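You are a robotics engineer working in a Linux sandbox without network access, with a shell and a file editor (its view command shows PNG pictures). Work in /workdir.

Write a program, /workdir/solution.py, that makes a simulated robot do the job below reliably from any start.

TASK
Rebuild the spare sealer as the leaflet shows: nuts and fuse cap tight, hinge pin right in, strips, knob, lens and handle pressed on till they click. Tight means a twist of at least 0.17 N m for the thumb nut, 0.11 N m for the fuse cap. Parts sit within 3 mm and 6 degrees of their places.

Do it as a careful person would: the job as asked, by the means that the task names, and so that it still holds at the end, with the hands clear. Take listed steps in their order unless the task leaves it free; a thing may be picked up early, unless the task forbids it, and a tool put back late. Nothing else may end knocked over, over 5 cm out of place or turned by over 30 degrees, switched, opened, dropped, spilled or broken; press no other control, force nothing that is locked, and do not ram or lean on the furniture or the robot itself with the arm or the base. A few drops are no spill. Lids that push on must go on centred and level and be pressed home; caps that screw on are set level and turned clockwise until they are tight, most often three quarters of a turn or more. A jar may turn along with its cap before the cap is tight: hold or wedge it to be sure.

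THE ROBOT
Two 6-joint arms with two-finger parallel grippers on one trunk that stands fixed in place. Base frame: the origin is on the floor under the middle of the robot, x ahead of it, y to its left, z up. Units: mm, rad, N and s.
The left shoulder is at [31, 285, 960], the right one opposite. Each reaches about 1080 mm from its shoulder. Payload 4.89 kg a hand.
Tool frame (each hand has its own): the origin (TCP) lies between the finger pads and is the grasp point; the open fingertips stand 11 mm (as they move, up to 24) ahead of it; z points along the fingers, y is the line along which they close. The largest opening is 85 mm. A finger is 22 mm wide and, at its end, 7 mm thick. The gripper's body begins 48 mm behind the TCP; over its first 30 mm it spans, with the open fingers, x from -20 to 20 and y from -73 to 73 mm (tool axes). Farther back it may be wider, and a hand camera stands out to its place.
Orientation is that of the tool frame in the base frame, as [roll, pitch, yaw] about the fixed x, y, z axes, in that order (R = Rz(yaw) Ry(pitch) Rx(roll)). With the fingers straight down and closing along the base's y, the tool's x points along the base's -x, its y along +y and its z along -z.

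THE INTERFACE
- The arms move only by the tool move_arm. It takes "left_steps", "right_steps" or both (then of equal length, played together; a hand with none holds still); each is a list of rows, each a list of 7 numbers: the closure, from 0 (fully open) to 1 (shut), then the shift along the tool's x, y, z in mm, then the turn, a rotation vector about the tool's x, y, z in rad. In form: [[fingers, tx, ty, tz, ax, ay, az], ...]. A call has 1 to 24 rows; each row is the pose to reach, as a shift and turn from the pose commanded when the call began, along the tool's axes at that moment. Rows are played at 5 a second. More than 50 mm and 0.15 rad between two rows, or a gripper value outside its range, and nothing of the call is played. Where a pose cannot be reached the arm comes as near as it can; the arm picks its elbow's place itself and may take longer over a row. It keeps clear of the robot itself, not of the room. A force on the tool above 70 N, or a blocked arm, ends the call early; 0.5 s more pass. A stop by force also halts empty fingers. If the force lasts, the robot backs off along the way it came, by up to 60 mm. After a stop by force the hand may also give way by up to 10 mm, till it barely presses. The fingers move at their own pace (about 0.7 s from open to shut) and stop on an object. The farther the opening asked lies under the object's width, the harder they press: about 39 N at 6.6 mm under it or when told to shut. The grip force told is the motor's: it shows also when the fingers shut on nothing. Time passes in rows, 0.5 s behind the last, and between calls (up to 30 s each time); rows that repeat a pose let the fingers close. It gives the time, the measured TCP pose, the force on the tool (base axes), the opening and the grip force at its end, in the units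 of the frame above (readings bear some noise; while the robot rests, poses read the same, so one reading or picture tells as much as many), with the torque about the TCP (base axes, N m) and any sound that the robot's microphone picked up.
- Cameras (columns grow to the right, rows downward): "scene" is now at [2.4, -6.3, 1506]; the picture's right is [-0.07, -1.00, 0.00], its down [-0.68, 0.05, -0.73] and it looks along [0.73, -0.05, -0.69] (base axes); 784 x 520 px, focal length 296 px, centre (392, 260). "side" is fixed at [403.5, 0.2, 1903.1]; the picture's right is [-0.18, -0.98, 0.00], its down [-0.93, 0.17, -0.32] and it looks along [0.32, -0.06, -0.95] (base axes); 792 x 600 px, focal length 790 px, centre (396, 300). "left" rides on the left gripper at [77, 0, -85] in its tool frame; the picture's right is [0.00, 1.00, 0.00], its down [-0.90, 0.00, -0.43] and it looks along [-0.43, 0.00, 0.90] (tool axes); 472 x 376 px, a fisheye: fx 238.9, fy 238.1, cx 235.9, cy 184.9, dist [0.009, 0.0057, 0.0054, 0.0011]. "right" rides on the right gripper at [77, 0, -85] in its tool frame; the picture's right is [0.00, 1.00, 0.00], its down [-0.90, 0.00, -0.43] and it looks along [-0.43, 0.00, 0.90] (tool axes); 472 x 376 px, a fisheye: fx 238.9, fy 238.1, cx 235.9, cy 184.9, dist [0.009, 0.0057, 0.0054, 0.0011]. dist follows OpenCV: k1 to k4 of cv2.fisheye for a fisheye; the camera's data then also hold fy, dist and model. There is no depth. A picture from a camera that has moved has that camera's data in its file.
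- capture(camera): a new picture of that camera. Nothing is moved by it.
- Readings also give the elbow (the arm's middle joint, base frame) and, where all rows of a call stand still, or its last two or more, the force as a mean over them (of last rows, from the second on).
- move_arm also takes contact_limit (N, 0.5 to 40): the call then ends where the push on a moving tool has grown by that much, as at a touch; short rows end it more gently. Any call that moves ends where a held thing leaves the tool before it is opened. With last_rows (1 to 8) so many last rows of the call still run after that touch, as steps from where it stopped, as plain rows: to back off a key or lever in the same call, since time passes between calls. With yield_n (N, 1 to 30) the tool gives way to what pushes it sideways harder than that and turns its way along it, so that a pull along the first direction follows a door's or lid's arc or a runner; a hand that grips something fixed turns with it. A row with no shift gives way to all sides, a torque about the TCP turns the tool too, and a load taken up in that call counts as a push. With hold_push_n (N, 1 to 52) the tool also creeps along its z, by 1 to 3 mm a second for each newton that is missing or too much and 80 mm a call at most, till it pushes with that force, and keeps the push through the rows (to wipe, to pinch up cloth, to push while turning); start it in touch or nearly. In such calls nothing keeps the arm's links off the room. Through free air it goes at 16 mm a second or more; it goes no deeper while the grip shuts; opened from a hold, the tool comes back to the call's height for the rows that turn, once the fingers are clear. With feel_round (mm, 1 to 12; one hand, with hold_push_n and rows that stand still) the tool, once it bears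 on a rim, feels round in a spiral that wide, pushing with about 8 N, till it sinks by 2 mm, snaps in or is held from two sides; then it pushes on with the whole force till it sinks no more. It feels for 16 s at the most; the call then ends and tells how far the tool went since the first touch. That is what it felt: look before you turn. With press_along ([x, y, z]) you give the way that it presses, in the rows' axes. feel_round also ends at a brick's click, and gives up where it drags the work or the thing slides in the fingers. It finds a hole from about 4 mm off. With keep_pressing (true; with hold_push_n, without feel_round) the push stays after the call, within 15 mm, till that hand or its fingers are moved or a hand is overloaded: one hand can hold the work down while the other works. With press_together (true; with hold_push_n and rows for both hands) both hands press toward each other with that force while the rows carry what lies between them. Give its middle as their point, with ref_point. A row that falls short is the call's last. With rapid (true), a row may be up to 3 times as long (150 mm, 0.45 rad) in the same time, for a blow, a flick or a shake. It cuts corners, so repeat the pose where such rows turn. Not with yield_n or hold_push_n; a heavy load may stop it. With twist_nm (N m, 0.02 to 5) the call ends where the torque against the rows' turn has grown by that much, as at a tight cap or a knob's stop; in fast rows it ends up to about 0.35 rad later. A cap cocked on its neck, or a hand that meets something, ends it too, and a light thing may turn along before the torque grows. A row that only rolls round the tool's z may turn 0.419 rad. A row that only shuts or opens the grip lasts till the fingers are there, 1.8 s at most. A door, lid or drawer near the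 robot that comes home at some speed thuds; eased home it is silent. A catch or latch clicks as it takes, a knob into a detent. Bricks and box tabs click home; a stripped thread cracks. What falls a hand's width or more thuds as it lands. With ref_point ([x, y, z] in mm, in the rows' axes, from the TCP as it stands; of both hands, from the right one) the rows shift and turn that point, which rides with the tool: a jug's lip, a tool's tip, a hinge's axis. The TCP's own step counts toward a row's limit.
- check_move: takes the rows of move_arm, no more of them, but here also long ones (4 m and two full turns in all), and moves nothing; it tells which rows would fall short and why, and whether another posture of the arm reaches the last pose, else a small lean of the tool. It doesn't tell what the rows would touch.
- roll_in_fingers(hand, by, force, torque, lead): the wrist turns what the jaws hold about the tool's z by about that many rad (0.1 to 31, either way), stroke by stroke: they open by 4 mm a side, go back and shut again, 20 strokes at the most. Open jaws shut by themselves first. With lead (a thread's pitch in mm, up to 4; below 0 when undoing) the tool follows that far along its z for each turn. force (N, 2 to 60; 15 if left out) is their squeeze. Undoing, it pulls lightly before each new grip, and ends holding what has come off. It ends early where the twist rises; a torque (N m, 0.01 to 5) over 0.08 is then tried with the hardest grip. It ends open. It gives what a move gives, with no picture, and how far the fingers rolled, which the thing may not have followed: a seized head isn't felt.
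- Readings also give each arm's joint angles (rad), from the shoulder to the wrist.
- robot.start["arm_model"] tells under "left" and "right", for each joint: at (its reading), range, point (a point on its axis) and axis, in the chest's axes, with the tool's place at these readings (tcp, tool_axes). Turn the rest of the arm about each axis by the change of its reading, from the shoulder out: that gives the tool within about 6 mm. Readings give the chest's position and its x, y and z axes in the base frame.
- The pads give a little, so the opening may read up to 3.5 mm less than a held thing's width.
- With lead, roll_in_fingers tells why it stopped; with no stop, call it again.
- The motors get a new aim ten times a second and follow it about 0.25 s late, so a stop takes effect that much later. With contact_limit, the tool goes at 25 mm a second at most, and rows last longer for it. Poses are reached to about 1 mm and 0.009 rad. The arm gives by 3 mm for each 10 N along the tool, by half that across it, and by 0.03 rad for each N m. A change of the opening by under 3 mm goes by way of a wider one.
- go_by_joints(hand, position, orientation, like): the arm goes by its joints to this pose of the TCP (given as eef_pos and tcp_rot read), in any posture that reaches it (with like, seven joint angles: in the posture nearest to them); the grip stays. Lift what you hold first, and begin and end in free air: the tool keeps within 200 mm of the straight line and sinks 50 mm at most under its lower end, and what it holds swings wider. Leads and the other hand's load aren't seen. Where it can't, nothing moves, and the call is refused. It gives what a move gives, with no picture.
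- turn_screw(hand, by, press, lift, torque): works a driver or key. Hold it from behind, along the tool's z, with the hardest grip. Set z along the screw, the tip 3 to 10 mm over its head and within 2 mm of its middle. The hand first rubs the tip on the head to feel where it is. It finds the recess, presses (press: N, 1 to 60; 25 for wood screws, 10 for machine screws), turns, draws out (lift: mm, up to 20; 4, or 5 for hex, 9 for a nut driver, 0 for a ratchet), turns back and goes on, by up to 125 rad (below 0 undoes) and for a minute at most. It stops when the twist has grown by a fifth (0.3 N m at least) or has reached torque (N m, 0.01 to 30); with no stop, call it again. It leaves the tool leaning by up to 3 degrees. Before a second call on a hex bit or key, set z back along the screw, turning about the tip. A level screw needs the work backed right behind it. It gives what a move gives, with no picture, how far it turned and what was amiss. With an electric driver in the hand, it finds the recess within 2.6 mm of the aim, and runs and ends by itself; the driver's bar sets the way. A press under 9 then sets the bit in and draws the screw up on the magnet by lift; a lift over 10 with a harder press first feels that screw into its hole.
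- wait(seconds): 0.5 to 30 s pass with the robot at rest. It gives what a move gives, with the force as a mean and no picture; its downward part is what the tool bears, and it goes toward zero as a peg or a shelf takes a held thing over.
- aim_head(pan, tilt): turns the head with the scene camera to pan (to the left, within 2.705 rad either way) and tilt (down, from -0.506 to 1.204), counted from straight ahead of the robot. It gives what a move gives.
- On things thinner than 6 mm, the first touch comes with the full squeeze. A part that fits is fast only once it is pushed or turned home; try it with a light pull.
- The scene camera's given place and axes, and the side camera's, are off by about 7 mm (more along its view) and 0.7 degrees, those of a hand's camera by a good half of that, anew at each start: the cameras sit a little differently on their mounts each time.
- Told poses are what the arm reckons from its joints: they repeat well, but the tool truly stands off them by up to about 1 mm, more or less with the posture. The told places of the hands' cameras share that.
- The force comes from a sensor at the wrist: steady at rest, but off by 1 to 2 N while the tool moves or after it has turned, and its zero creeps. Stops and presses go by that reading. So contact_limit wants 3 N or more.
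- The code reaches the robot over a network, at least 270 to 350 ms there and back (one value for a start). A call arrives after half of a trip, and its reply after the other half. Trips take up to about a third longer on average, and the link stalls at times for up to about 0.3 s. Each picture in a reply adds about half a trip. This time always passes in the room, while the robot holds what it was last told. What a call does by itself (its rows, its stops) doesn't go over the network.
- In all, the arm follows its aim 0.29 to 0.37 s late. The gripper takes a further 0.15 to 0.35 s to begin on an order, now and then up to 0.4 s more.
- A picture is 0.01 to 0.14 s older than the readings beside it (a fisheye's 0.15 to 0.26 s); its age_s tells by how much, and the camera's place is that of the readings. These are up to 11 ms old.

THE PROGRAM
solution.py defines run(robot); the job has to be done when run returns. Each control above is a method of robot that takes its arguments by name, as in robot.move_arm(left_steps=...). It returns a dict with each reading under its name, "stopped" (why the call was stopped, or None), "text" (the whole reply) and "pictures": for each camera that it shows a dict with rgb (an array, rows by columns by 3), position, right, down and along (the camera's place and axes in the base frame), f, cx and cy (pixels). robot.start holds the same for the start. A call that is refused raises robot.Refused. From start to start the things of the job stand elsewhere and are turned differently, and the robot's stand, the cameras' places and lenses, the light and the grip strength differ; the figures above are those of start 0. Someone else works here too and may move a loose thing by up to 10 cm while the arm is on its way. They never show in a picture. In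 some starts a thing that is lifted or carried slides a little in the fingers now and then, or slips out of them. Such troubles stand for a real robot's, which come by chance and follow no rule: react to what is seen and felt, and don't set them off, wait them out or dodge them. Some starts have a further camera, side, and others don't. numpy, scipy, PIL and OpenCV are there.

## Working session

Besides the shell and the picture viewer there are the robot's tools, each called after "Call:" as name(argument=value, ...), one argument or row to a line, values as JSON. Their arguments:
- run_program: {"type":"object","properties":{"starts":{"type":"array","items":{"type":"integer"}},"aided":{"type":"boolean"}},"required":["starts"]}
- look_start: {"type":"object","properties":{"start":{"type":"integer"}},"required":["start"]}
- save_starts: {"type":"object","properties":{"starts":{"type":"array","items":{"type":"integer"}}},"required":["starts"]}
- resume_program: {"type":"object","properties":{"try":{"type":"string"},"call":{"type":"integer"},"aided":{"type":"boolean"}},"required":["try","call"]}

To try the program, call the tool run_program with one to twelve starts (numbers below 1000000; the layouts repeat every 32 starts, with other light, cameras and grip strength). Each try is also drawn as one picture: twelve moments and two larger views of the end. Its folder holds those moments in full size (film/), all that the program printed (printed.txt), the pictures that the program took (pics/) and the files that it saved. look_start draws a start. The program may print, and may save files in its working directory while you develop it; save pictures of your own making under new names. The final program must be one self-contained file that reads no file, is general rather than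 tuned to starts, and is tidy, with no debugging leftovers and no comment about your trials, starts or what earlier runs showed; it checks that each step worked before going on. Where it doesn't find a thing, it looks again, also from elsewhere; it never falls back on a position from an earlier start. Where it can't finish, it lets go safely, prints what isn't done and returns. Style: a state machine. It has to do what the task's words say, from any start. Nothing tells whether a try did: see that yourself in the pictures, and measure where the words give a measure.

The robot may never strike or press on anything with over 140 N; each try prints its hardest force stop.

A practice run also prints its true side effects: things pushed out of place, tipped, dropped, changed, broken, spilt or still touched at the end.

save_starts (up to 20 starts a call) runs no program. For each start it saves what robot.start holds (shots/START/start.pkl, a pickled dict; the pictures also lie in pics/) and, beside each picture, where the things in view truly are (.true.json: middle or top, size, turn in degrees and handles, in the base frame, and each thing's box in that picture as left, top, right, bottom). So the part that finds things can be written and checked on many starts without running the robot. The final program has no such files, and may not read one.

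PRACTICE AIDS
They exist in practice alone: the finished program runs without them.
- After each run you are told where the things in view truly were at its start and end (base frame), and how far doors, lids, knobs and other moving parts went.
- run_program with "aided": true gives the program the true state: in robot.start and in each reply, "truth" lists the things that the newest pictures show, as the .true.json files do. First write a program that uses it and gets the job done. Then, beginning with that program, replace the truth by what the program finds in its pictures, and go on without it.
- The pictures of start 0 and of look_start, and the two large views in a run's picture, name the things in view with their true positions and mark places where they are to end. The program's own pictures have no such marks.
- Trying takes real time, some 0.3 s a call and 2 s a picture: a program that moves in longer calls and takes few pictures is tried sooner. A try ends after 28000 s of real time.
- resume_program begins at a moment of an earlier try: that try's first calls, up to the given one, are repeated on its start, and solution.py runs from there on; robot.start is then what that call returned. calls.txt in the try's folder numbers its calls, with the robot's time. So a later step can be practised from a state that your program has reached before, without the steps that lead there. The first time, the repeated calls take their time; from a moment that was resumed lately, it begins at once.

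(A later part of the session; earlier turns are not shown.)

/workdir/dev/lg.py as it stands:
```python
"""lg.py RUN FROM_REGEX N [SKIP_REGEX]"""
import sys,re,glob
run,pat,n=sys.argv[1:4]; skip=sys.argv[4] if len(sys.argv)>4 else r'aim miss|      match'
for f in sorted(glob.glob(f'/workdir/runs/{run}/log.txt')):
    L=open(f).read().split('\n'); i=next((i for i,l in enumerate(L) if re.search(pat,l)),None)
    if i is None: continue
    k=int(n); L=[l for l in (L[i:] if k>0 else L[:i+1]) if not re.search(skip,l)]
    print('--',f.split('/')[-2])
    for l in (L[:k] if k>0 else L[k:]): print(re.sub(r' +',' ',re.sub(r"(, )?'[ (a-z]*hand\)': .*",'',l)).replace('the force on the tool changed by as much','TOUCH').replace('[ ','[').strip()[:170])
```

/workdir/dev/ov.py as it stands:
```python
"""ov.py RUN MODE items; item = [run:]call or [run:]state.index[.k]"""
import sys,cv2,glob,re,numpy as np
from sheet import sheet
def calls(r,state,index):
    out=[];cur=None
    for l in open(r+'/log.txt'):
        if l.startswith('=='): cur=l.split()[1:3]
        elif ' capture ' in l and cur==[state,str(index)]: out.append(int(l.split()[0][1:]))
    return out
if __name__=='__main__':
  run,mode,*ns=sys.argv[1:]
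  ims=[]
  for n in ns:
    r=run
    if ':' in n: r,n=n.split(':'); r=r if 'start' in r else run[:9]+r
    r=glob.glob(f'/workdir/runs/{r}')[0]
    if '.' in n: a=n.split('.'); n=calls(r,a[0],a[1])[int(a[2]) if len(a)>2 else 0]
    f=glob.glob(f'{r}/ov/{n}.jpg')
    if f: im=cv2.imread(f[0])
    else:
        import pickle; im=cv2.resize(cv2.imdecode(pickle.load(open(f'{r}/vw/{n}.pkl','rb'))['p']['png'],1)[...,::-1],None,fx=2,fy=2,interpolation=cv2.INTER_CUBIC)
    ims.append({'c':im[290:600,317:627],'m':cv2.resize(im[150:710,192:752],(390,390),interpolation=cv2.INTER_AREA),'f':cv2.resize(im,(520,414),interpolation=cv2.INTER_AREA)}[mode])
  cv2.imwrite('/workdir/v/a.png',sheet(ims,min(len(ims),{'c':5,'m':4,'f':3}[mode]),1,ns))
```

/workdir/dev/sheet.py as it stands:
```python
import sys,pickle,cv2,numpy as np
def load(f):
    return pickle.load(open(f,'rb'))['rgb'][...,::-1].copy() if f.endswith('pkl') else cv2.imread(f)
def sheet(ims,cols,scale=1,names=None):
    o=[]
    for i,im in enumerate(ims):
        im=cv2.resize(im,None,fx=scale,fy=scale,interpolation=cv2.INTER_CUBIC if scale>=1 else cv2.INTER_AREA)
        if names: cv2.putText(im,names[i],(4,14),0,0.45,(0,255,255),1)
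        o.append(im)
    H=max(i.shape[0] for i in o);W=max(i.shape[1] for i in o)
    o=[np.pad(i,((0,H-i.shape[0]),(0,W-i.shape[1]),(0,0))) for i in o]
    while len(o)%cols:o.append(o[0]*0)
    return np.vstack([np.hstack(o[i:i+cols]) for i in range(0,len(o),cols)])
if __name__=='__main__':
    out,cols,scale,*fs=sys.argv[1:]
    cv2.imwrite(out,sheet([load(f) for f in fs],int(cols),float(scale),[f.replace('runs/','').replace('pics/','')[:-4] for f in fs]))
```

Call:
run_program(
  starts=[26,3,10,13,14,15,16,17,18,19,20,22],
  aided=true,
)

```text
start 26: the program ran to its end; ended at 2082 s after 710 calls; force stops 0; side effects: none; picture: runs/015_start26/film.png
truly, at the start (base frame, mm): ceramic bush middle [609.0, -24.0, 747.0], turned -125.0 degrees; ceramic bush middle [918.0, -222.0, 747.0], turned -157.0 degrees; insulating bar middle [979.0, -76.0, 747.0], turned 97.0 degrees; heating element middle [679.0, -7.0, 749.0], turned -89.0 degrees; glass cloth cover middle [827.0, 259.0, 749.0], turned 174.0 degrees; timer module middle [653.0, 272.0, 757.0], turned 17.0 degrees; cartridge fuse middle [614.0, -220.0, 759.0], turned -60.0 degrees; rubber buffer middle [941.0, -347.0, 761.0], turned 169.0 degrees; spare sealer arm middle [778.0, -69.0, 766.0], turned -88.0 degrees; hinge pin middle [734.0, -312.0, 746.0], turned -80.0 degrees; thumb nut middle [979.0, -251.0, 746.0], turned -41.0 degrees; thumb nut middle [859.0, -370.0, 746.0], turned -34.0 degrees; clamp strip middle [856.0, 323.0, 753.0], turned 0.0 degrees; clamp strip middle [918.0, 428.0, 753.0], turned 152.0 degrees; timer knob middle [694.0, -387.0, 749.0], turned 19.0 degrees; fuse cap middle [903.0, -478.0, 754.0], turned -112.0 degrees
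truly, at the end (base frame, mm): ceramic bush middle [893.0, 124.0, 797.0], turned 146.0 degrees; ceramic bush middle [893.0, -115.0, 797.0], turned -158.0 degrees; insulating bar middle [893.0, 5.0, 797.0], turned 90.0 degrees; heating element middle [893.0, 4.0, 807.0], turned -90.0 degrees; glass cloth cover middle [892.0, 4.0, 799.0], turned 90.0 degrees; timer module middle [825.0, 90.0, 807.0], turned -90.0 degrees; cartridge fuse middle [825.0, -11.0, 809.0], turned -40.0 degrees; rubber buffer middle [894.0, 165.0, 811.0], turned -151.0 degrees; spare sealer arm middle [775.0, -69.0, 766.0], turned -90.0 degrees; hinge pin middle [734.0, -312.0, 746.0], turned -80.0 degrees; thumb nut middle [893.0, 125.0, 816.0], turned -29.0 degrees; thumb nut middle [893.0, -115.0, 816.0], turned 18.0 degrees; clamp strip middle [914.0, 5.0, 805.0], turned -90.0 degrees; clamp strip middle [872.0, 5.0, 805.0], turned 90.0 degrees; timer knob middle [828.0, 90.0, 825.0], turned 48.0 degrees; fuse cap middle [825.0, -10.0, 818.0], turned -133.0 degrees

start 3: the program ran to its end; ended at 1509 s after 674 calls; force stops 0; side effects: none; picture: runs/015_start3/film.png
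truly, at the start (base frame, mm): ceramic bush middle [1050.0, -414.0, 747.0], turned -154.0 degrees; ceramic bush middle [785.0, -92.0, 747.0], turned 28.0 degrees; insulating bar middle [916.0, -264.0, 747.0], turned 177.0 degrees; heating element middle [709.0, -61.0, 761.0], turned -93.0 degrees; glass cloth cover middle [819.0, 168.0, 749.0], turned -14.0 degrees; timer module middle [828.0, 383.0, 757.0], turned 132.0 degrees; cartridge fuse middle [617.0, -312.0, 759.0], turned 125.0 degrees; rubber buffer middle [758.0, -545.0, 761.0], turned 9.0 degrees; spare sealer arm middle [650.0, -62.0, 776.0], turned -90.0 degrees; hinge pin middle [647.0, -406.0, 746.0], turned -101.0 degrees; thumb nut middle [905.0, -299.0, 746.0], turned -104.0 degrees; thumb nut middle [879.0, -384.0, 746.0], turned -56.0 degrees; clamp strip middle [806.0, 265.0, 753.0], turned -2.0 degrees; clamp strip middle [845.0, 309.0, 753.0], turned 8.0 degrees; timer knob middle [736.0, -371.0, 749.0], turned -93.0 degrees; fuse cap middle [954.0, -337.0, 754.0], turned 95.0 degrees
truly, at the end (base frame, mm): ceramic bush middle [893.0, 75.0, 797.0], turned -97.0 degrees; ceramic bush middle [892.0, -166.0, 797.0], turned 116.0 degrees; insulating bar middle [893.0, -45.0, 797.0], turned 90.0 degrees; heating element middle [894.0, -46.0, 807.0], turned -90.0 degrees; glass cloth cover middle [893.0, -46.0, 799.0], turned 91.0 degrees; timer module middle [825.0, 40.0, 807.0], turned -90.0 degrees; cartridge fuse middle [825.0, -60.0, 809.0], turned 144.0 degrees; rubber buffer middle [893.0, 116.0, 811.0], turned 80.0 degrees; spare sealer arm middle [893.0, -51.0, 834.0], turned -90.0 degrees; hinge pin middle [888.0, -220.0, 829.0], turned -90.0 degrees; thumb nut middle [893.0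, 75.0, 816.0], turned -140.0 degrees; thumb nut middle [893.0, -165.0, 816.0], turned -8.0 degrees; clamp strip middle [872.0, -45.0, 805.0], turned -90.0 degrees; clamp strip middle [914.0, -45.0, 805.0], turned 90.0 degrees; timer knob middle [827.0, 40.0, 825.0], turned -63.0 degrees; fuse cap middle [825.0, -60.0, 818.0], turned 58.0 degrees

start 10: the program ran to its end; ended at 1286 s after 602 calls; force stops 0; side effects: none; picture: runs/015_start10/film.png
truly, at the start (base frame, mm): ceramic bush middle [631.0, -547.0, 747.0], turned 83.0 degrees; ceramic bush middle [847.0, -554.0, 747.0], turned 37.0 degrees; insulating bar middle [740.0, -210.0, 765.0], turned -90.0 degrees; heating element middle [702.0, -210.0, 761.0], turned -90.0 degrees; glass cloth cover middle [810.0, 39.0, 749.0], turned -166.0 degrees; timer module middle [654.0, 79.0, 757.0], turned 123.0 degrees; cartridge fuse middle [714.0, -444.0, 759.0], turned -33.0 degrees; rubber buffer middle [963.0, -396.0, 761.0], turned 15.0 degrees; spare sealer arm middle [650.0, -212.0, 776.0], turned -90.0 degrees; hinge pin middle [825.0, -648.0, 746.0], turned 163.0 degrees; thumb nut middle [774.0, -491.0, 746.0], turned 17.0 degrees; thumb nut middle [892.0, -556.0, 746.0], turned 65.0 degrees; clamp strip middle [780.0, 152.0, 753.0], turned -169.0 degrees; clamp strip middle [959.0, 149.0, 753.0], turned -7.0 degrees; timer knob middle [688.0, -572.0, 749.0], turned 141.0 degrees; fuse cap middle [1003.0, -563.0, 754.0], turned -89.0 degrees
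truly, at the end (base frame, mm): ceramic bush middle [893.0, -76.0, 797.0], turned -158.0 degrees; ceramic bush middle [892.0, -315.0, 797.0], turned 149.0 degrees; insulating bar middle [892.0, -196.0, 797.0], turned -90.0 degrees; heating element middle [892.0, -196.0, 807.0], turned -90.0 degrees; glass cloth cover middle [892.0, -196.0, 799.0], turned -90.0 degrees; timer module middle [825.0, -111.0, 807.0], turned -90.0 degrees; cartridge fuse middle [824.0, -211.0, 809.0], turned -14.0 degrees; rubber buffer middle [893.0, -35.0, 811.0], turned 75.0 degrees; spare sealer arm middle [893.0, -201.0, 834.0], turned -90.0 degrees; hinge pin middle [888.0, -370.0, 829.0], turned -90.0 degrees; thumb nut middle [893.0, -315.0, 816.0], turned -43.0 degrees; thumb nut middle [893.0, -75.0, 816.0], turned 75.0 degrees; clamp strip middle [914.0, -195.0, 805.0], turned -90.0 degrees; clamp strip middle [872.0, -195.0, 805.0], turned 90.0 degrees; timer knob middle [827.0, -111.0, 825.0], turned -118.0 degrees; fuse cap middle [825.0, -210.0, 818.0], turned -47.0 degrees

start 13: the program ran to its end; ended at 1092 s after 525 calls; force stops 0; side effects: none; picture: runs/015_start13/film.png
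truly, at the start (base frame, mm): ceramic bush middle [679.0, 435.0, 747.0], turned -133.0 degrees; ceramic bush middle [1021.0, 235.0, 747.0], turned 144.0 degrees; insulating bar middle [574.0, 506.0, 759.0], turned 119.0 degrees; heating element middle [610.0, 380.0, 761.0], turned -46.0 degrees; glass cloth cover middle [518.0, 646.0, 749.0], turned 36.0 degrees; timer module middle [650.0, 725.0, 757.0], turned -82.0 degrees; cartridge fuse middle [798.0, 280.0, 759.0], turned -96.0 degrees; rubber buffer middle [946.0, 123.0, 761.0], turned -174.0 degrees; spare sealer arm middle [574.0, 346.0, 776.0], turned -45.0 degrees; hinge pin middle [824.0, 167.0, 749.0], turned 131.0 degrees; thumb nut middle [832.0, 240.0, 746.0], turned 173.0 degrees; thumb nut middle [980.0, 324.0, 746.0], turned -139.0 degrees; clamp strip middle [444.0, 678.0, 753.0], turned 45.0 degrees; clamp strip middle [580.0, 865.0, 753.0], turned 37.0 degrees; timer knob middle [842.0, 86.0, 749.0], turned -60.0 degrees; fuse cap middle [997.0, 141.0, 754.0], turned 117.0 degrees
truly, at the end (base frame, mm): ceramic bush middle [818.0, 444.0, 797.0], turned -43.0 degrees; ceramic bush middle [649.0, 614.0, 797.0], turned 114.0 degrees; insulating bar middle [734.0, 529.0, 797.0], turned 135.0 degrees; heating element middle [734.0, 529.0, 807.0], turned -45.0 degrees; glass cloth cover middle [734.0, 530.0, 799.0], turned -45.0 degrees; timer module middle [626.0, 542.0, 807.0], turned -45.0 degrees; cartridge fuse middle [697.0, 471.0, 809.0], turned -76.0 degrees; rubber buffer middle [621.0, 643.0, 811.0], turned 176.0 degrees; spare sealer arm middle [738.0, 525.0, 834.0], turned -45.0 degrees; hinge pin middle [854.0, 402.0, 829.0], turned -45.0 degrees; thumb nut middle [819.0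, 444.0, 816.0], turned 143.0 degrees; thumb nut middle [649.0, 614.0, 816.0], turned -133.0 degrees; clamp strip middle [749.0, 544.0, 805.0], turned -45.0 degrees; clamp strip middle [719.0, 514.0, 805.0], turned -45.0 degrees; timer knob middle [628.0, 544.0, 825.0], turned -20.0 degrees; fuse cap middle [696.0, 470.0, 818.0], turned 73.0 degrees

start 14: the program ran to its end; ended at 1817 s after 774 calls; force stops 0; side effects: none; picture: runs/015_start14/film.png
truly, at the start (base frame, mm): ceramic bush middle [980.0, -74.0, 747.0], turned -32.0 degrees; ceramic bush middle [722.0, -308.0, 747.0], turned -1.0 degrees; insulating bar middle [767.0, 47.0, 747.0], turned 92.0 degrees; heating element middle [712.0, -79.0, 761.0], turned -87.0 degrees; glass cloth cover middle [911.0, 212.0, 749.0], turned -176.0 degrees; timer module middle [662.0, 207.0, 757.0], turned -107.0 degrees; cartridge fuse middle [791.0, -285.0, 759.0], turned 160.0 degrees; rubber buffer middle [853.0, -264.0, 761.0], turned -37.0 degrees; spare sealer arm middle [650.0, -62.0, 776.0], turned -90.0 degrees; hinge pin middle [780.0, -358.0, 746.0], turned 32.0 degrees; thumb nut middle [909.0, -296.0, 746.0], turned -74.0 degrees; thumb nut middle [813.0, -451.0, 746.0], turned -122.0 degrees; clamp strip middle [854.0, 298.0, 753.0], turned -162.0 degrees; clamp strip middle [693.0, 409.0, 753.0], turned -170.0 degrees; timer knob middle [706.0, -455.0, 749.0], turned 23.0 degrees; fuse cap middle [849.0, -359.0, 754.0], turned 26.0 degrees
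truly, at the end (base frame, mm): ceramic bush middle [893.0, -165.0, 797.0], turned -111.0 degrees; ceramic bush middle [893.0, 75.0, 797.0], turned -69.0 degrees; insulating bar middle [893.0, -45.0, 797.0], turned -90.0 degrees; heating element middle [892.0, -46.0, 807.0], turned -90.0 degrees; glass cloth cover middle [894.0, -45.0, 799.0], turned 90.0 degrees; timer module middle [825.0, 40.0, 807.0], turned -90.0 degrees; cartridge fuse middle [825.0, -60.0, 809.0], turned 180.0 degrees; rubber buffer middle [893.0, 116.0, 811.0], turned -66.0 degrees; spare sealer arm middle [894.0, -52.0, 834.0], turned -90.0 degrees; hinge pin middle [868.0, -221.0, 829.0], turned -90.0 degrees; thumb nut middle [893.0, 75.0, 816.0], turned -102.0 degrees; clamp strip middle [872.0, -45.0, 805.0], turned 90.0 degrees; clamp strip middle [914.0, -45.0, 805.0], turned -90.0 degrees; timer knob middle [827.0, 40.0, 825.0], turned 53.0 degrees; fuse cap middle [825.0, -60.0, 818.0], turned 7.0 degrees; lamp lens middle [825.0, -125.0, 798.0], turned -166.0 degrees

start 15: the program ran to its end; ended at 1880 s after 1071 calls; force stops 0; side effects: none; picture: runs/015_start15/film.png
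truly, at the start (base frame, mm): ceramic bush middle [940.0, -490.0, 747.0], turned -117.0 degrees; ceramic bush middle [784.0, -409.0, 747.0], turned -112.0 degrees; insulating bar middle [740.0, -110.0, 765.0], turned -90.0 degrees; heating element middle [702.0, -110.0, 761.0], turned -90.0 degrees; glass cloth cover middle [906.0, 155.0, 749.0], turned 4.0 degrees; timer module middle [734.0, 291.0, 757.0], turned 41.0 degrees; cartridge fuse middle [843.0, -336.0, 759.0], turned 171.0 degrees; rubber buffer middle [826.0, -420.0, 761.0], turned 17.0 degrees; spare sealer arm middle [650.0, -112.0, 776.0], turned -90.0 degrees; hinge pin middle [787.0, -369.0, 746.0], turned -87.0 degrees; thumb nut middle [939.0, -386.0, 746.0], turned -111.0 degrees; thumb nut middle [881.0, -411.0, 746.0], turned -158.0 degrees; clamp strip middle [961.0, 248.0, 753.0], turned 0.0 degrees; clamp strip middle [964.0, 335.0, 753.0], turned -26.0 degrees; timer knob middle [737.0, -418.0, 749.0], turned -60.0 degrees; fuse cap middle [735.0, -535.0, 754.0], turned 64.0 degrees
truly, at the end (base frame, mm): ceramic bush middle [893.0, 25.0, 797.0], turned -33.0 degrees; ceramic bush middle [893.0, -216.0, 797.0], turned 20.0 degrees; insulating bar middle [894.0, -95.0, 797.0], turned -90.0 degrees; heating element middle [892.0, -96.0, 807.0], turned -90.0 degrees; glass cloth cover middle [893.0, -95.0, 799.0], turned 90.0 degrees; timer module middle [826.0, -10.0, 807.0], turned -90.0 degrees; cartridge fuse middle [825.0, -110.0, 809.0], turned -179.0 degrees; rubber buffer middle [893.0, 65.0, 811.0], turned 78.0 degrees; spare sealer arm middle [892.0, -101.0, 834.0], turned -90.0 degrees; hinge pin middle [888.0, -270.0, 829.0], turned -90.0 degrees; thumb nut middle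 [893.0, 25.0, 816.0], turned -169.0 degrees; thumb nut middle [893.0, -215.0, 816.0], turned -118.0 degrees; clamp strip middle [914.0, -95.0, 805.0], turned 90.0 degrees; clamp strip middle [872.0, -95.0, 805.0], turned -90.0 degrees; timer knob middle [829.0, -10.0, 825.0], turned -30.0 degrees; fuse cap middle [825.0, -110.0, 818.0], turned 54.0 degrees

start 16: the program ran to its end; ended at 1401 s after 639 calls; force stops 0; side effects: none; picture: runs/015_start16/film.png
truly, at the start (base frame, mm): ceramic bush middle [978.0, -340.0, 747.0], turned 30.0 degrees; ceramic bush middle [857.0, -435.0, 747.0], turned -52.0 degrees; insulating bar middle [773.0, -292.0, 747.0], turned -81.0 degrees; heating element middle [700.0, -106.0, 761.0], turned -94.0 degrees; glass cloth cover middle [850.0, 164.0, 749.0], turned -3.0 degrees; timer module middle [687.0, 131.0, 757.0], turned -155.0 degrees; cartridge fuse middle [738.0, -334.0, 759.0], turned 176.0 degrees; rubber buffer middle [985.0, -406.0, 761.0], turned -6.0 degrees; spare sealer arm middle [650.0, -112.0, 776.0], turned -90.0 degrees; hinge pin middle [708.0, -484.0, 746.0], turned -57.0 degrees; thumb nut middle [875.0, -374.0, 746.0], turned -55.0 degrees; thumb nut middle [772.0, -446.0, 746.0], turned -99.0 degrees; clamp strip middle [859.0, 233.0, 753.0], turned -4.0 degrees; clamp strip middle [841.0, 299.0, 753.0], turned 3.0 degrees; timer knob middle [847.0, -555.0, 749.0], turned -118.0 degrees; fuse cap middle [891.0, -500.0, 754.0], turned -13.0 degrees
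truly, at the end (base frame, mm): ceramic bush middle [893.0, 25.0, 797.0], turned 106.0 degrees; ceramic bush middle [893.0, -215.0, 797.0], turned 48.0 degrees; insulating bar middle [892.0, -96.0, 797.0], turned -90.0 degrees; heating element middle [893.0, -96.0, 807.0], turned -90.0 degrees; glass cloth cover middle [892.0, -96.0, 799.0], turned 90.0 degrees; timer module middle [825.0, -10.0, 807.0], turned -90.0 degrees; cartridge fuse middle [825.0, -110.0, 809.0], turned -174.0 degrees; rubber buffer middle [893.0, 66.0, 811.0], turned 56.0 degrees; spare sealer arm middle [893.0, -101.0, 834.0], turned -90.0 degrees; hinge pin middle [888.0, -270.0, 829.0], turned -90.0 degrees; thumb nut middle [893.0, 25.0, 816.0], turned -44.0 degrees; thumb nut middle [893.0, -215.0, 816.0], turned -46.0 degrees; clamp strip middle [872.0, -95.0, 805.0], turned -90.0 degrees; clamp strip middle [914.0, -95.0, 805.0], turned 90.0 degrees; timer knob middle [828.0, -10.0, 825.0], turned -78.0 degrees; fuse cap middle [825.0, -110.0, 818.0], turned -32.0 degrees

start 17: the program ran to its end; ended at 1470 s after 631 calls; force stops 0; side effects: none; picture: runs/015_start17/film.png
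truly, at the start (base frame, mm): ceramic bush middle [1008.0, -305.0, 747.0], turned 2.0 degrees; ceramic bush middle [909.0, -395.0, 747.0], turned 50.0 degrees; insulating bar middle [740.0, -10.0, 765.0], turned -90.0 degrees; heating element middle [701.0, 26.0, 761.0], turned -91.0 degrees; glass cloth cover middle [962.0, 264.0, 749.0], turned 3.0 degrees; timer module middle [960.0, 428.0, 757.0], turned -6.0 degrees; cartridge fuse middle [613.0, -224.0, 759.0], turned -7.0 degrees; rubber buffer middle [922.0, -300.0, 761.0], turned 153.0 degrees; spare sealer arm middle [650.0, -12.0, 776.0], turned -90.0 degrees; hinge pin middle [625.0, -278.0, 746.0], turned 11.0 degrees; thumb nut middle [820.0, -265.0, 746.0], turned 107.0 degrees; thumb nut middle [715.0, -336.0, 746.0], turned -126.0 degrees; clamp strip middle [920.0, 355.0, 753.0], turned -18.0 degrees; clamp strip middle [770.0, 330.0, 753.0], turned 64.0 degrees; timer knob middle [817.0, -447.0, 749.0], turned 15.0 degrees; fuse cap middle [806.0, -365.0, 754.0], turned 84.0 degrees
truly, at the end (base frame, mm): ceramic bush middle [893.0, 125.0, 797.0], turned 62.0 degrees; ceramic bush middle [892.0, -116.0, 797.0], turned 152.0 degrees; insulating bar middle [893.0, 5.0, 797.0], turned -90.0 degrees; heating element middle [893.0, 4.0, 807.0], turned -90.0 degrees; glass cloth cover middle [893.0, 5.0, 799.0], turned -91.0 degrees; timer module middle [825.0, 90.0, 807.0], turned -90.0 degrees; cartridge fuse middle [825.0, -11.0, 809.0], turned 12.0 degrees; rubber buffer middle [894.0, 166.0, 811.0], turned -167.0 degrees; spare sealer arm middle [893.0, -1.0, 834.0], turned -90.0 degrees; hinge pin middle [888.0, -170.0, 829.0], turned -90.0 degrees; thumb nut middle [893.0, -115.0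, 816.0], turned 153.0 degrees; thumb nut middle [893.0, 125.0, 816.0], turned -107.0 degrees; clamp strip middle [872.0, 5.0, 805.0], turned -90.0 degrees; clamp strip middle [914.0, 5.0, 805.0], turned -90.0 degrees; timer knob middle [828.0, 90.0, 825.0], turned 85.0 degrees; fuse cap middle [825.0, -10.0, 818.0], turned 68.0 degrees

start 18: the program ran to its end; ended at 1494 s after 736 calls; force stops 0; side effects: none; picture: runs/015_start18/film.png
truly, at the start (base frame, mm): ceramic bush middle [787.0, -316.0, 747.0], turned -123.0 degrees; ceramic bush middle [938.0, -462.0, 747.0], turned -70.0 degrees; insulating bar middle [740.0, -110.0, 765.0], turned -90.0 degrees; heating element middle [702.0, -110.0, 761.0], turned -90.0 degrees; glass cloth cover middle [741.0, 146.0, 749.0], turned 178.0 degrees; timer module middle [662.0, 223.0, 757.0], turned -92.0 degrees; cartridge fuse middle [679.0, -318.0, 759.0], turned 114.0 degrees; rubber buffer middle [844.0, -418.0, 761.0], turned 155.0 degrees; spare sealer arm middle [650.0, -112.0, 776.0], turned -90.0 degrees; hinge pin middle [647.0, -488.0, 746.0], turned -172.0 degrees; thumb nut middle [742.0, -344.0, 746.0], turned 140.0 degrees; thumb nut middle [801.0, -368.0, 746.0], turned 154.0 degrees; clamp strip middle [825.0, 239.0, 753.0], turned -2.0 degrees; clamp strip middle [942.0, 297.0, 753.0], turned 3.0 degrees; timer knob middle [798.0, -492.0, 749.0], turned 111.0 degrees; fuse cap middle [876.0, -578.0, 754.0], turned 101.0 degrees
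truly, at the end (base frame, mm): ceramic bush middle [893.0, -216.0, 797.0], turned -82.0 degrees; ceramic bush middle [894.0, 24.0, 797.0], turned 101.0 degrees; insulating bar middle [892.0, -95.0, 797.0], turned -90.0 degrees; heating element middle [893.0, -96.0, 807.0], turned -90.0 degrees; glass cloth cover middle [893.0, -96.0, 799.0], turned -90.0 degrees; timer module middle [826.0, -10.0, 807.0], turned -90.0 degrees; cartridge fuse middle [826.0, -110.0, 809.0], turned 144.0 degrees; rubber buffer middle [893.0, 66.0, 811.0], turned -143.0 degrees; spare sealer arm middle [894.0, -102.0, 834.0], turned -90.0 degrees; hinge pin middle [888.0, -270.0, 829.0], turned -90.0 degrees; thumb nut middle [893.0, -215.0, 816.0], turned -176.0 degrees; thumb nut middle [893.0, 25.0, 816.0], turned 159.0 degrees; clamp strip middle [872.0, -95.0, 805.0], turned -90.0 degrees; clamp strip middle [914.0, -95.0, 805.0], turned 90.0 degrees; timer knob middle [829.0, -10.0, 825.0], turned 152.0 degrees; fuse cap middle [825.0, -110.0, 818.0], turned 100.0 degrees

start 19: the program ran to its end; ended at 1363 s after 579 calls; force stops 0; side effects: none; picture: runs/015_start19/film.png
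truly, at the start (base frame, mm): ceramic bush middle [944.0, -284.0, 747.0], turned -81.0 degrees; ceramic bush middle [830.0, -379.0, 747.0], turned 124.0 degrees; insulating bar middle [780.0, 103.0, 748.0], turned -95.0 degrees; heating element middle [699.0, -62.0, 761.0], turned -87.0 degrees; glass cloth cover middle [979.0, 199.0, 749.0], turned 9.0 degrees; timer module middle [662.0, 380.0, 757.0], turned -104.0 degrees; cartridge fuse middle [623.0, -403.0, 759.0], turned -138.0 degrees; rubber buffer middle [764.0, -215.0, 761.0], turned -28.0 degrees; spare sealer arm middle [650.0, -62.0, 776.0], turned -90.0 degrees; hinge pin middle [679.0, -390.0, 757.0], turned -90.0 degrees; thumb nut middle [731.0, -323.0, 746.0], turned 85.0 degrees; thumb nut middle [781.0, -357.0, 746.0], turned 119.0 degrees; clamp strip middle [833.0, 298.0, 753.0], turned -15.0 degrees; clamp strip middle [834.0, 406.0, 753.0], turned 166.0 degrees; timer knob middle [845.0, -489.0, 749.0], turned -152.0 degrees; fuse cap middle [787.0, -486.0, 754.0], turned 93.0 degrees
truly, at the end (base frame, mm): ceramic bush middle [893.0, -165.0, 797.0], turned 88.0 degrees; ceramic bush middle [893.0, 75.0, 797.0], turned -166.0 degrees; insulating bar middle [892.0, -45.0, 797.0], turned -90.0 degrees; heating element middle [893.0, -46.0, 807.0], turned -90.0 degrees; glass cloth cover middle [894.0, -46.0, 799.0], turned -90.0 degrees; timer module middle [825.0, 39.0, 807.0], turned -90.0 degrees; rubber buffer middle [894.0, 115.0, 811.0], turned -68.0 degrees; spare sealer arm middle [893.0, -51.0, 834.0], turned -90.0 degrees; hinge pin middle [888.0, -220.0, 829.0], turned -90.0 degrees; thumb nut middle [893.0, 75.0, 816.0], turned 91.0 degrees; thumb nut middle [893.0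, -165.0, 816.0], turned 171.0 degrees; clamp strip middle [914.0, -45.0, 805.0], turned 90.0 degrees; clamp strip middle [872.0, -45.0, 805.0], turned 90.0 degrees; timer knob middle [827.0, 39.0, 825.0], turned -122.0 degrees; fuse cap middle [825.0, -60.0, 818.0], turned 76.0 degrees; lamp lens middle [825.0, -125.0, 798.0], turned -38.0 degrees

start 20: the program ran to its end; ended at 1347 s after 621 calls; force stops 0; side effects: none; picture: runs/015_start20/film.png
truly, at the start (base frame, mm): ceramic bush middle [673.0, -450.0, 747.0], turned -43.0 degrees; ceramic bush middle [772.0, -381.0, 747.0], turned 93.0 degrees; insulating bar middle [773.0, 76.0, 747.0], turned 87.0 degrees; heating element middle [711.0, -62.0, 761.0], turned -90.0 degrees; glass cloth cover middle [840.0, 207.0, 749.0], turned 0.0 degrees; timer module middle [718.0, 347.0, 757.0], turned 18.0 degrees; cartridge fuse middle [768.0, -268.0, 759.0], turned 86.0 degrees; rubber buffer middle [1003.0, -303.0, 761.0], turned 170.0 degrees; spare sealer arm middle [650.0, -62.0, 776.0], turned -90.0 degrees; hinge pin middle [623.0, -382.0, 746.0], turned -7.0 degrees; thumb nut middle [803.0, -325.0, 746.0], turned 82.0 degrees; thumb nut middle [816.0, -414.0, 746.0], turned 164.0 degrees; clamp strip middle [830.0, 274.0, 753.0], turned 0.0 degrees; clamp strip middle [850.0, 393.0, 753.0], turned 92.0 degrees; timer knob middle [728.0, -491.0, 749.0], turned -139.0 degrees; fuse cap middle [953.0, -399.0, 754.0], turned -63.0 degrees
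truly, at the end (base frame, mm): ceramic bush middle [893.0, 75.0, 797.0], turned 38.0 degrees; ceramic bush middle [893.0, -166.0, 797.0], turned -167.0 degrees; insulating bar middle [894.0, -46.0, 797.0], turned 90.0 degrees; heating element middle [893.0, -45.0, 807.0], turned -90.0 degrees; glass cloth cover middle [894.0, -44.0, 799.0], turned -90.0 degrees; timer module middle [826.0, 40.0, 807.0], turned -90.0 degrees; cartridge fuse middle [825.0, -60.0, 809.0], turned 105.0 degrees; rubber buffer middle [893.0, 116.0, 811.0], turned -140.0 degrees; spare sealer arm middle [893.0, -51.0, 834.0], turned -90.0 degrees; hinge pin middle [888.0, -220.0, 829.0], turned -90.0 degrees; thumb nut middle [893.0, 75.0, 816.0], turned 93.0 degrees; thumb nut middle [893.0, -165.0, 816.0], turned -144.0 degrees; clamp strip middle [872.0, -45.0, 805.0], turned -90.0 degrees; clamp strip middle [914.0, -45.0, 805.0], turned 90.0 degrees; timer knob middle [828.0, 40.0, 825.0], turned -99.0 degrees; fuse cap middle [825.0, -60.0, 818.0], turned -77.0 degrees

start 22: the program ran to its end; ended at 1170 s after 529 calls; force stops 0; side effects: none; picture: runs/015_start22/film.png
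truly, at the start (base frame, mm): ceramic bush middle [811.0, -276.0, 747.0], turned -52.0 degrees; ceramic bush middle [742.0, -86.0, 747.0], turned -25.0 degrees; insulating bar middle [740.0, 190.0, 765.0], turned -90.0 degrees; heating element middle [702.0, 209.0, 761.0], turned -88.0 degrees; glass cloth cover middle [839.0, 458.0, 749.0], turned 2.0 degrees; timer module middle [767.0, 381.0, 757.0], turned -76.0 degrees; cartridge fuse middle [675.0, -66.0, 759.0], turned -90.0 degrees; rubber buffer middle [702.0, -268.0, 761.0], turned -107.0 degrees; spare sealer arm middle [650.0, 188.0, 776.0], turned -90.0 degrees; hinge pin middle [671.0, -112.0, 749.0], turned -75.0 degrees; thumb nut middle [888.0, -99.0, 746.0], turned 63.0 degrees; thumb nut middle [832.0, -72.0, 746.0], turned 75.0 degrees; clamp strip middle [841.0, 525.0, 753.0], turned 3.0 degrees; clamp strip middle [947.0, 608.0, 753.0], turned 155.0 degrees; timer knob middle [777.0, -180.0, 749.0], turned -60.0 degrees; fuse cap middle [817.0, -127.0, 754.0], turned -48.0 degrees
truly, at the end (base frame, mm): ceramic bush middle [892.0, 85.0, 797.0], turned -94.0 degrees; ceramic bush middle [893.0, 324.0, 797.0], turned 94.0 degrees; insulating bar middle [892.0, 205.0, 797.0], turned -90.0 degrees; heating element middle [893.0, 205.0, 807.0], turned -90.0 degrees; glass cloth cover middle [894.0, 204.0, 799.0], turned -90.0 degrees; timer module middle [826.0, 289.0, 807.0], turned -90.0 degrees; cartridge fuse middle [825.0, 190.0, 809.0], turned -70.0 degrees; rubber buffer middle [894.0, 366.0, 811.0], turned -17.0 degrees; spare sealer arm middle [894.0, 199.0, 834.0], turned -90.0 degrees; hinge pin middle [889.0, 30.0, 829.0], turned -90.0 degrees; thumb nut middle [893.0, 325.0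, 816.0], turned 69.0 degrees; thumb nut middle [893.0, 85.0, 816.0], turned 40.0 degrees; clamp strip middle [914.0, 205.0, 805.0], turned -90.0 degrees; clamp strip middle [872.0, 205.0, 805.0], turned 90.0 degrees; timer knob middle [828.0, 289.0, 825.0], turned 40.0 degrees; fuse cap middle [825.0, 190.0, 818.0], turned -100.0 degrees
```

```bash
cd /workdir; python3 dev/sm.py '015*' '!|drag|F\(|moved|H\(|T-?\d+ T|(lens|knob|strip|handle|element).*press' 260
```

```text
-- 015_start10 finish 17 t1279.6 call601 cpu66
16 pin #517 r1 SLIP !right hand was held up: stopped in row 1 F(z6 t85/19 e1) r1 o52 o8 press
-- 015_start13 finish 17 t1086.2 call524 cpu60
-- 015_start14 finish 17 t1811.3 call773 cpu106
3 element #110 r1 SLIP !right hand was held up: stopped in row 8 F(z21 t1/0 e2) r1 o25 o4 C4(0.8,0.1)89
7 strip #339 l0>r3 set_d r3 H(2,-0,1d) o12 o11 feel snap o4 C4(0.4,0.7)87
17 handle #577 l0 SLIP !left hand was held up: stopped in row 10 F(z10 t180) l5^>r5w21>r5w21^>l4 hand set_d SLIP !right hand was held up: stopped in row 1 F(z10 t0) l1 o14 o10 feel o10 !did not go in o10 o13 o9 feel o10 !did not go in o10 set_d l1 o13 o10 feel
-- 015_start15 finish 17 t1872.6 call1069 cpu66
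4 nut #129 r1 !is no longer where was F(z6 t0/0 e2) r1 o19 o15 feel o5 T4 T10 T7 T8 T3 T10 T9 T9 T8 T10 T10 T17 T27 C1(0.4,0.4)72
17 handle #1047 l1 H(4,13,1d) o14 snap o1 o0 C3(1.7,1.6)77
-- 015_start16 finish 17 t1393.6 call637 cpu62
3 element #104 r1 o25 o4 C4(1.2,5.0)75 !is not in its place press feel C4(0.4,0.1)82
7 strip #378 l0>r2 set_d r2 H(5,-0,11d) o14 snap o-2 C4(0.8,0.8)84
8 strip #416 l4 H(4,1,6d) o11 snap o1 C4(0.4,1.5)84
-- 015_start17 finish 17 t1463.3 call630 cpu66
15 arm #495 r1 o37 o15 feel o-2 C4(3.3,1.0)49 !is not in its place press feel C4(2.9,1.1)51 !is not in its place press feel C4(2.9,1.4)52 !is not in its place r1 o-1 o37 o-2 C4(0.6,1.1)50
-- 015_start18 finish 17 t1486.5 call734 cpu70
1 bush #73 r2 !is no longer where was F(z7 t0/0 e2) r2 o40 o37 feel o18 feel o0 C1(0.5,0.2)83
3 element #124 r1 o25 o15 feel o5 C4(1.2,4.8)71 !is not in its place press feel C4(0.8,0.3)79
4 nut #162 r1 o19 o16 feel o6 T5 T7 T26 C1(0.5,0.5)69
-- 015_start19 finish 17 t1356.1 call578 cpu65
3 element #111 r1 o25 o4 C4(1.1,5.0)80 !is not in its place press feel C4(0.8,0.1)83
-- 015_start20 finish 17 t1340.8 call620 cpu66
1 bush #73 r3 !is no longer where was F(z7 t0/0 e2) r3 o39 o36 feel o0 C1(0.7,0.1)92
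3 element #123 r1 o26 o23 feel o3 C4(0.9,4.5)77 !is not in its place press feel C4(0.9,0.6)80
-- 015_start22 finish 17 t1163.9 call528 cpu62
-- 015_start26 search 15 t1939.3 call680 cpu468
0 bar #50 r14p7>r2 drag F(z7 t0/0 e1) l8 o9 o0 C4(1.2,0.3)75
15 arm #524 NONE drag F(z26 t0/0 e2) NONE drag F(z26 t0/0 e2) NONE drag F(z26 t0/0 e2) NONE drag F(z26 t1/0 e1) NONE drag F(z26 t1/0 e1) !TIME
-- 015_start3 finish 17 t1502.4 call673 cpu84
1 bush #74 r3 !is no longer where was F(z7 t0/0 e2) r3 o40 o19 feel o0 C1(0.7,0.3)87
3 element #123 r1 o25 o4 C4(1.1,4.8)75 !is not in its place press feel C4(1.0,0.6)79
6 cover #309 r4 SLIP !right hand was held up: stopped in row 1 F(z8 t0/0 e1) r3 o19 o2 feel o0 C4(1.4,0.7)85
7 strip #361 l0>r3 set_d r3 SLIP !right hand was held up: stopped in row 1 F(z14 t0/0 e1) NONE drag !is hard to get at F(z14 t0/0 e1) r3 o12 snap o0 C4(1.0,0.6)87
```

```bash
cd /workdir; python3 dev/sm.py '015_start14' 'handle|pin' 900; python3 dev/lg.py 015_start14 '== plan 17' 400 '^   #|aim miss|match|== plan|SEAT|OVER|HELD' | cut -c1-150 | head -40
```

```text
-- 015_start14 finish 17 t1811.3 call773 cpu106
16 pin #558 r1 o52 o8 press
17 handle #577 l0 SLIP !left hand was held up: stopped in row 10 F(z10 t180) l5^>r5w21>r5w21^>l4 hand set_d SLIP !right hand was held up: stopped in row 1 F(z10 t0) l1 o14 o10 feel o10 !did not go in o10 o13 o9 feel o10 !did not go in o10 set_d l1 o13 o10 feel o9 !did not go in o9 o14 o9 feel o9 !did not go in o10 set_d l1 o13 o10 feel o10 !did not go in o10 o13 o10 feel o10 !did not go in o10 set_d l2 o14 o9 feel o10 !did not go in o9 o13 o10 feel o9 !did not go in o9 set_d !UNFINISHED
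-- 015_start14
PLAN l0 hold [-0.78 0. 26.92] pitch -7 part [-191.25 384.65 0. 0. 0. 179.54]
== pick 17 handle t1292.0 call577 cpu70
== insert 17 handle t1310.7 call583 cpu70
handle: the left hand was held up: stopped in row 10 (left hand): the held thing left the tool; the commanded pose is now the measured one
== recover 17 handle t1313.4 call584 cpu70
== search 17 handle t1317.4 call587 cpu70
HUNT 24 0.77 [-183.7 378.1 10.5] tilt 0 dir 7; 0.77 [-183.7 378.1 10.5] tilt 180 dir 7; 0.77 [-183.7 378.1 10.5] tilt 180 dir 7; 0.77 [-183.7 378.1 10
HUNT 26 0.76 [-183.6 378. 10.5] tilt 180 dir 7; 0.76 [-183.6 378. 10.5] tilt 180 dir 7; 0.76 [-183.7 378. 10.5] tilt 0 dir 7; 0.76 [-183.7 378. 10.5] 
FOUND [-183.6 378. 10.5] tilt 180 dir 7 true []
PLAN l5^>r5w21>r5w21^>l4 hold [30. -0. -2.97] pitch -180 part [-183.64 378.02 21. 179.7 10.32 0. ]
== pick 17 handle t1354.5 call605 cpu89
== hand_over 17 handle t1380.1 call610 cpu89
== set_down 17 handle t1409.3 call621 cpu90
handle: the right hand was held up: stopped in row 12 (right hand): the held thing left the tool; the commanded pose is now the measured one
== recover 17 handle t1412.8 call622 cpu90
== search 17 handle t1416.8 call625 cpu90
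HUNT 26 0.80 [-109.6 223.3 10.5] tilt 180 dir 141; 0.80 [-109.6 223.3 10.5] tilt 0 dir 141; 0.80 [-109.6 223.3 10.5] tilt 0 dir 141; 0.80 [-109.6 223.
HUNT 26 0.71 [-109.6 223.2 10.5] tilt 0 dir 141; 0.71 [-109.6 223.1 10.5] tilt 0 dir 141; 0.71 [-109.6 223.2 10.5] tilt 0 dir 141; 0.71 [-109.6 223.1 
FOUND [-109.6 223.2 10.5] tilt 0 dir 141 true []
PLAN l1 hold [-11.11 0. 29.4 ] pitch -7 part [-109.6 223.16 0. 0. 0. 140.84]
== pick 17 handle t1467.4 call645 cpu97
== insert 17 handle t1480.9 call650 cpu97
handle: it did not go in
== recover 17 handle t1509.4 call658 cpu97
== insert 17 handle t1512.2 call660 cpu97
handle: it did not go in
== recover 17 handle t1538.3 call668 cpu97
== set_down 17 handle t1541.0 call670 cpu98
PLAN l1 hold [1.11 0. 29.4 ] pitch 7 part [-55. 260. 0. 0. 0. 0.]
== pick 17 handle t1555.3 call677 cpu99
== insert 17 handle t1565.2 call682 cpu99
handle: it did not go in
== recover 17 handle t1594.1 call690 cpu99
== insert 17 handle t1596.9 call692 cpu99
handle: it did not go in
== recover 17 handle t1623.0 call700 cpu100
== set_down 17 handle t1625.8 call702 cpu101
PLAN l1 hold [28.89 0. 29.4 ] pitch -7 part [-55. 260. 0. 0. 0. 0.]
== pick 17 handle t1640.2 call709 cpu101
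```

```bash
cd /workdir; python3 dev/ov.py 015_start14 m pick.17.0 search.17.5 search.17.6 hand_over.17.1 search.17.-1 pick.17.2 insert.17.0 insert.17.-1
```

```text
(no output)
```

View /workdir/v/a.png

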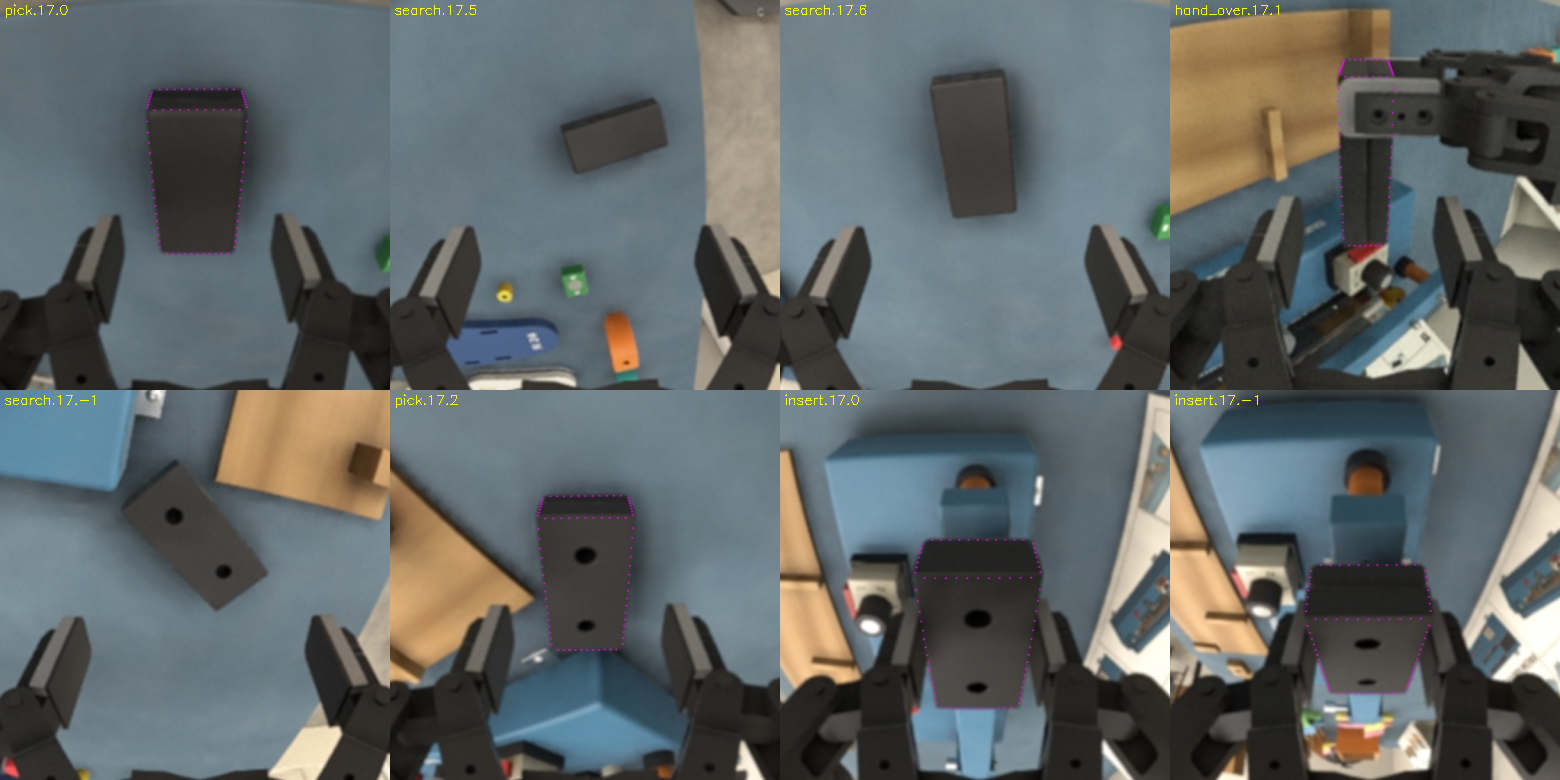

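```bash
cd /workdir; grep -h -B2 "conta22 >" runs/015_start26/log.txt | sed 's/  */ /g' | cut -c1-150 | head -11; python3 dev/lg.py 015_start3 'hard to get at' -60 '^   #|aim miss|match|SEAT|OVER|HELD' | tail -9 | cut -c1-190;  python3 dev/lg.py 015_start3 'hard to get at' 9 '^   #|aim miss|match|SEAT|OVER|HELD' | tail -4| cut -c1-190
```

```text
 #532 t1237 l9 conta3 > [-92.4 -56.3 67.3] F 0.2 -0.5 0.4 M 0.11 0.02 0.01 g 0.0 22.0 row 6: the force on the tool changed by as much 
 #533 t1238 l1 > [-92.4 -56.3 67.2] F -1.3 -1.2 8.2 M 0.04 0.14 -0.01 g 0.0 21.0 
 #534 t1244 l24 conta22 > [-108.6 33.2 66.6] F -0.8 -6.2 8.8 M -0.02 -0.11 -0.03 g 0.0 22.1 
 #535 t1245 l2 conta22 > [-109.2 41.1 66.6] F -1.5 -5.7 10.3 M -0.18 -0.12 -0.06 g 0.0 21.2 
--
 #563 t1378 l9 conta3 > [-88.1 -58.9 67.1] F 0.0 -0.2 0.1 M 0.03 -0.01 0.0 g 0.0 21.1 row 6: the force on the tool changed by as much 
 #564 t1379 l1 > [-88.1 -58.9 67.1] F -1.8 1.0 8.6 M 0.1 0.11 -0.01 g 0.0 21.0 
 #565 t1382 l9 conta22 > [-99.1 -89.9 67. ] F -0.5 6.1 8.8 M 0.04 0.06 -0.02 g 0.0 20.7 
--
 #601 t1561 l9 conta3 > [-88.1 -59. 66.9] F -0.1 -0.2 0.6 M 0.03 -0.03 0.01 g 0.0 20.8 row 6: the force on the tool changed by as much 
 #602 t1562 l1 > [-88.1 -58.9 66.9] F -2.1 1.5 8.6 M 0.02 0.05 0.01 g 0.0 20.7 
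== plan 7 clamp strip t872.2 call385 cpu48
== search 7 clamp strip t872.2 call385 cpu48
HUNT 15 0.80 [-56.2 325.4 13.7] tilt 2 dir 178; 0.80 [-56.2 325.4 13.7] tilt 2 dir 178; 0.79 [-92.8 256.3 13.5] tilt 0 dir 23; 0.79 [-92.8 256.3 13.5] tilt 0 dir 23;
HUNT 12 0.78 [-57.6 325.2 13.5] tilt 0 dir -2; 0.35 [-56.7 333.2 4.7] tilt 106 dir 178; 0.19 [-60.2 306.2 15.7] tilt 108 dir -2; 0.19 [-59.6 316.6 34.3] tilt 4 dir 178;
FOUND [-57.6 325.2 13.5] tilt 0 dir -2 true [[-57.5, 324.8, 13.0, -2, 0], [-94.3, 255.7, 13.0, 23, 0]]
== plan 7 clamp strip t926.8 call407 cpu55
PLAN NONE hold [-43.38 0. 34.72] pitch -60 part [-57.59 325.2 -0.04 0.16 -0.18 -2.27]
== drag 7 clamp strip t926.8 call407 cpu56
clamp strip: it is hard to get at
HUNT 20 0.83 [-94.4 255.6 13.5] tilt 0 dir 23; 0.83 [-94.4 255.6 13.5] tilt 0 dir 23; 0.83 [-94.4 255.6 13.5] tilt 0 dir 23; 0.82 [-94.4 255.6 13.5] tilt 0 dir 23;
FOUND [-94.4 255.6 13.5] tilt 0 dir 23 true [[-57.5, 324.8, 13.0, -2, 0], [-94.3, 255.7, 13.0, 23, 0]]
== plan 7 clamp strip t959.8 call423 cpu63
PLAN r3 hold [-4.39 0. 43.37] pitch -15 part [-94.36 255.65 0. 0. 0. 22.81]
```

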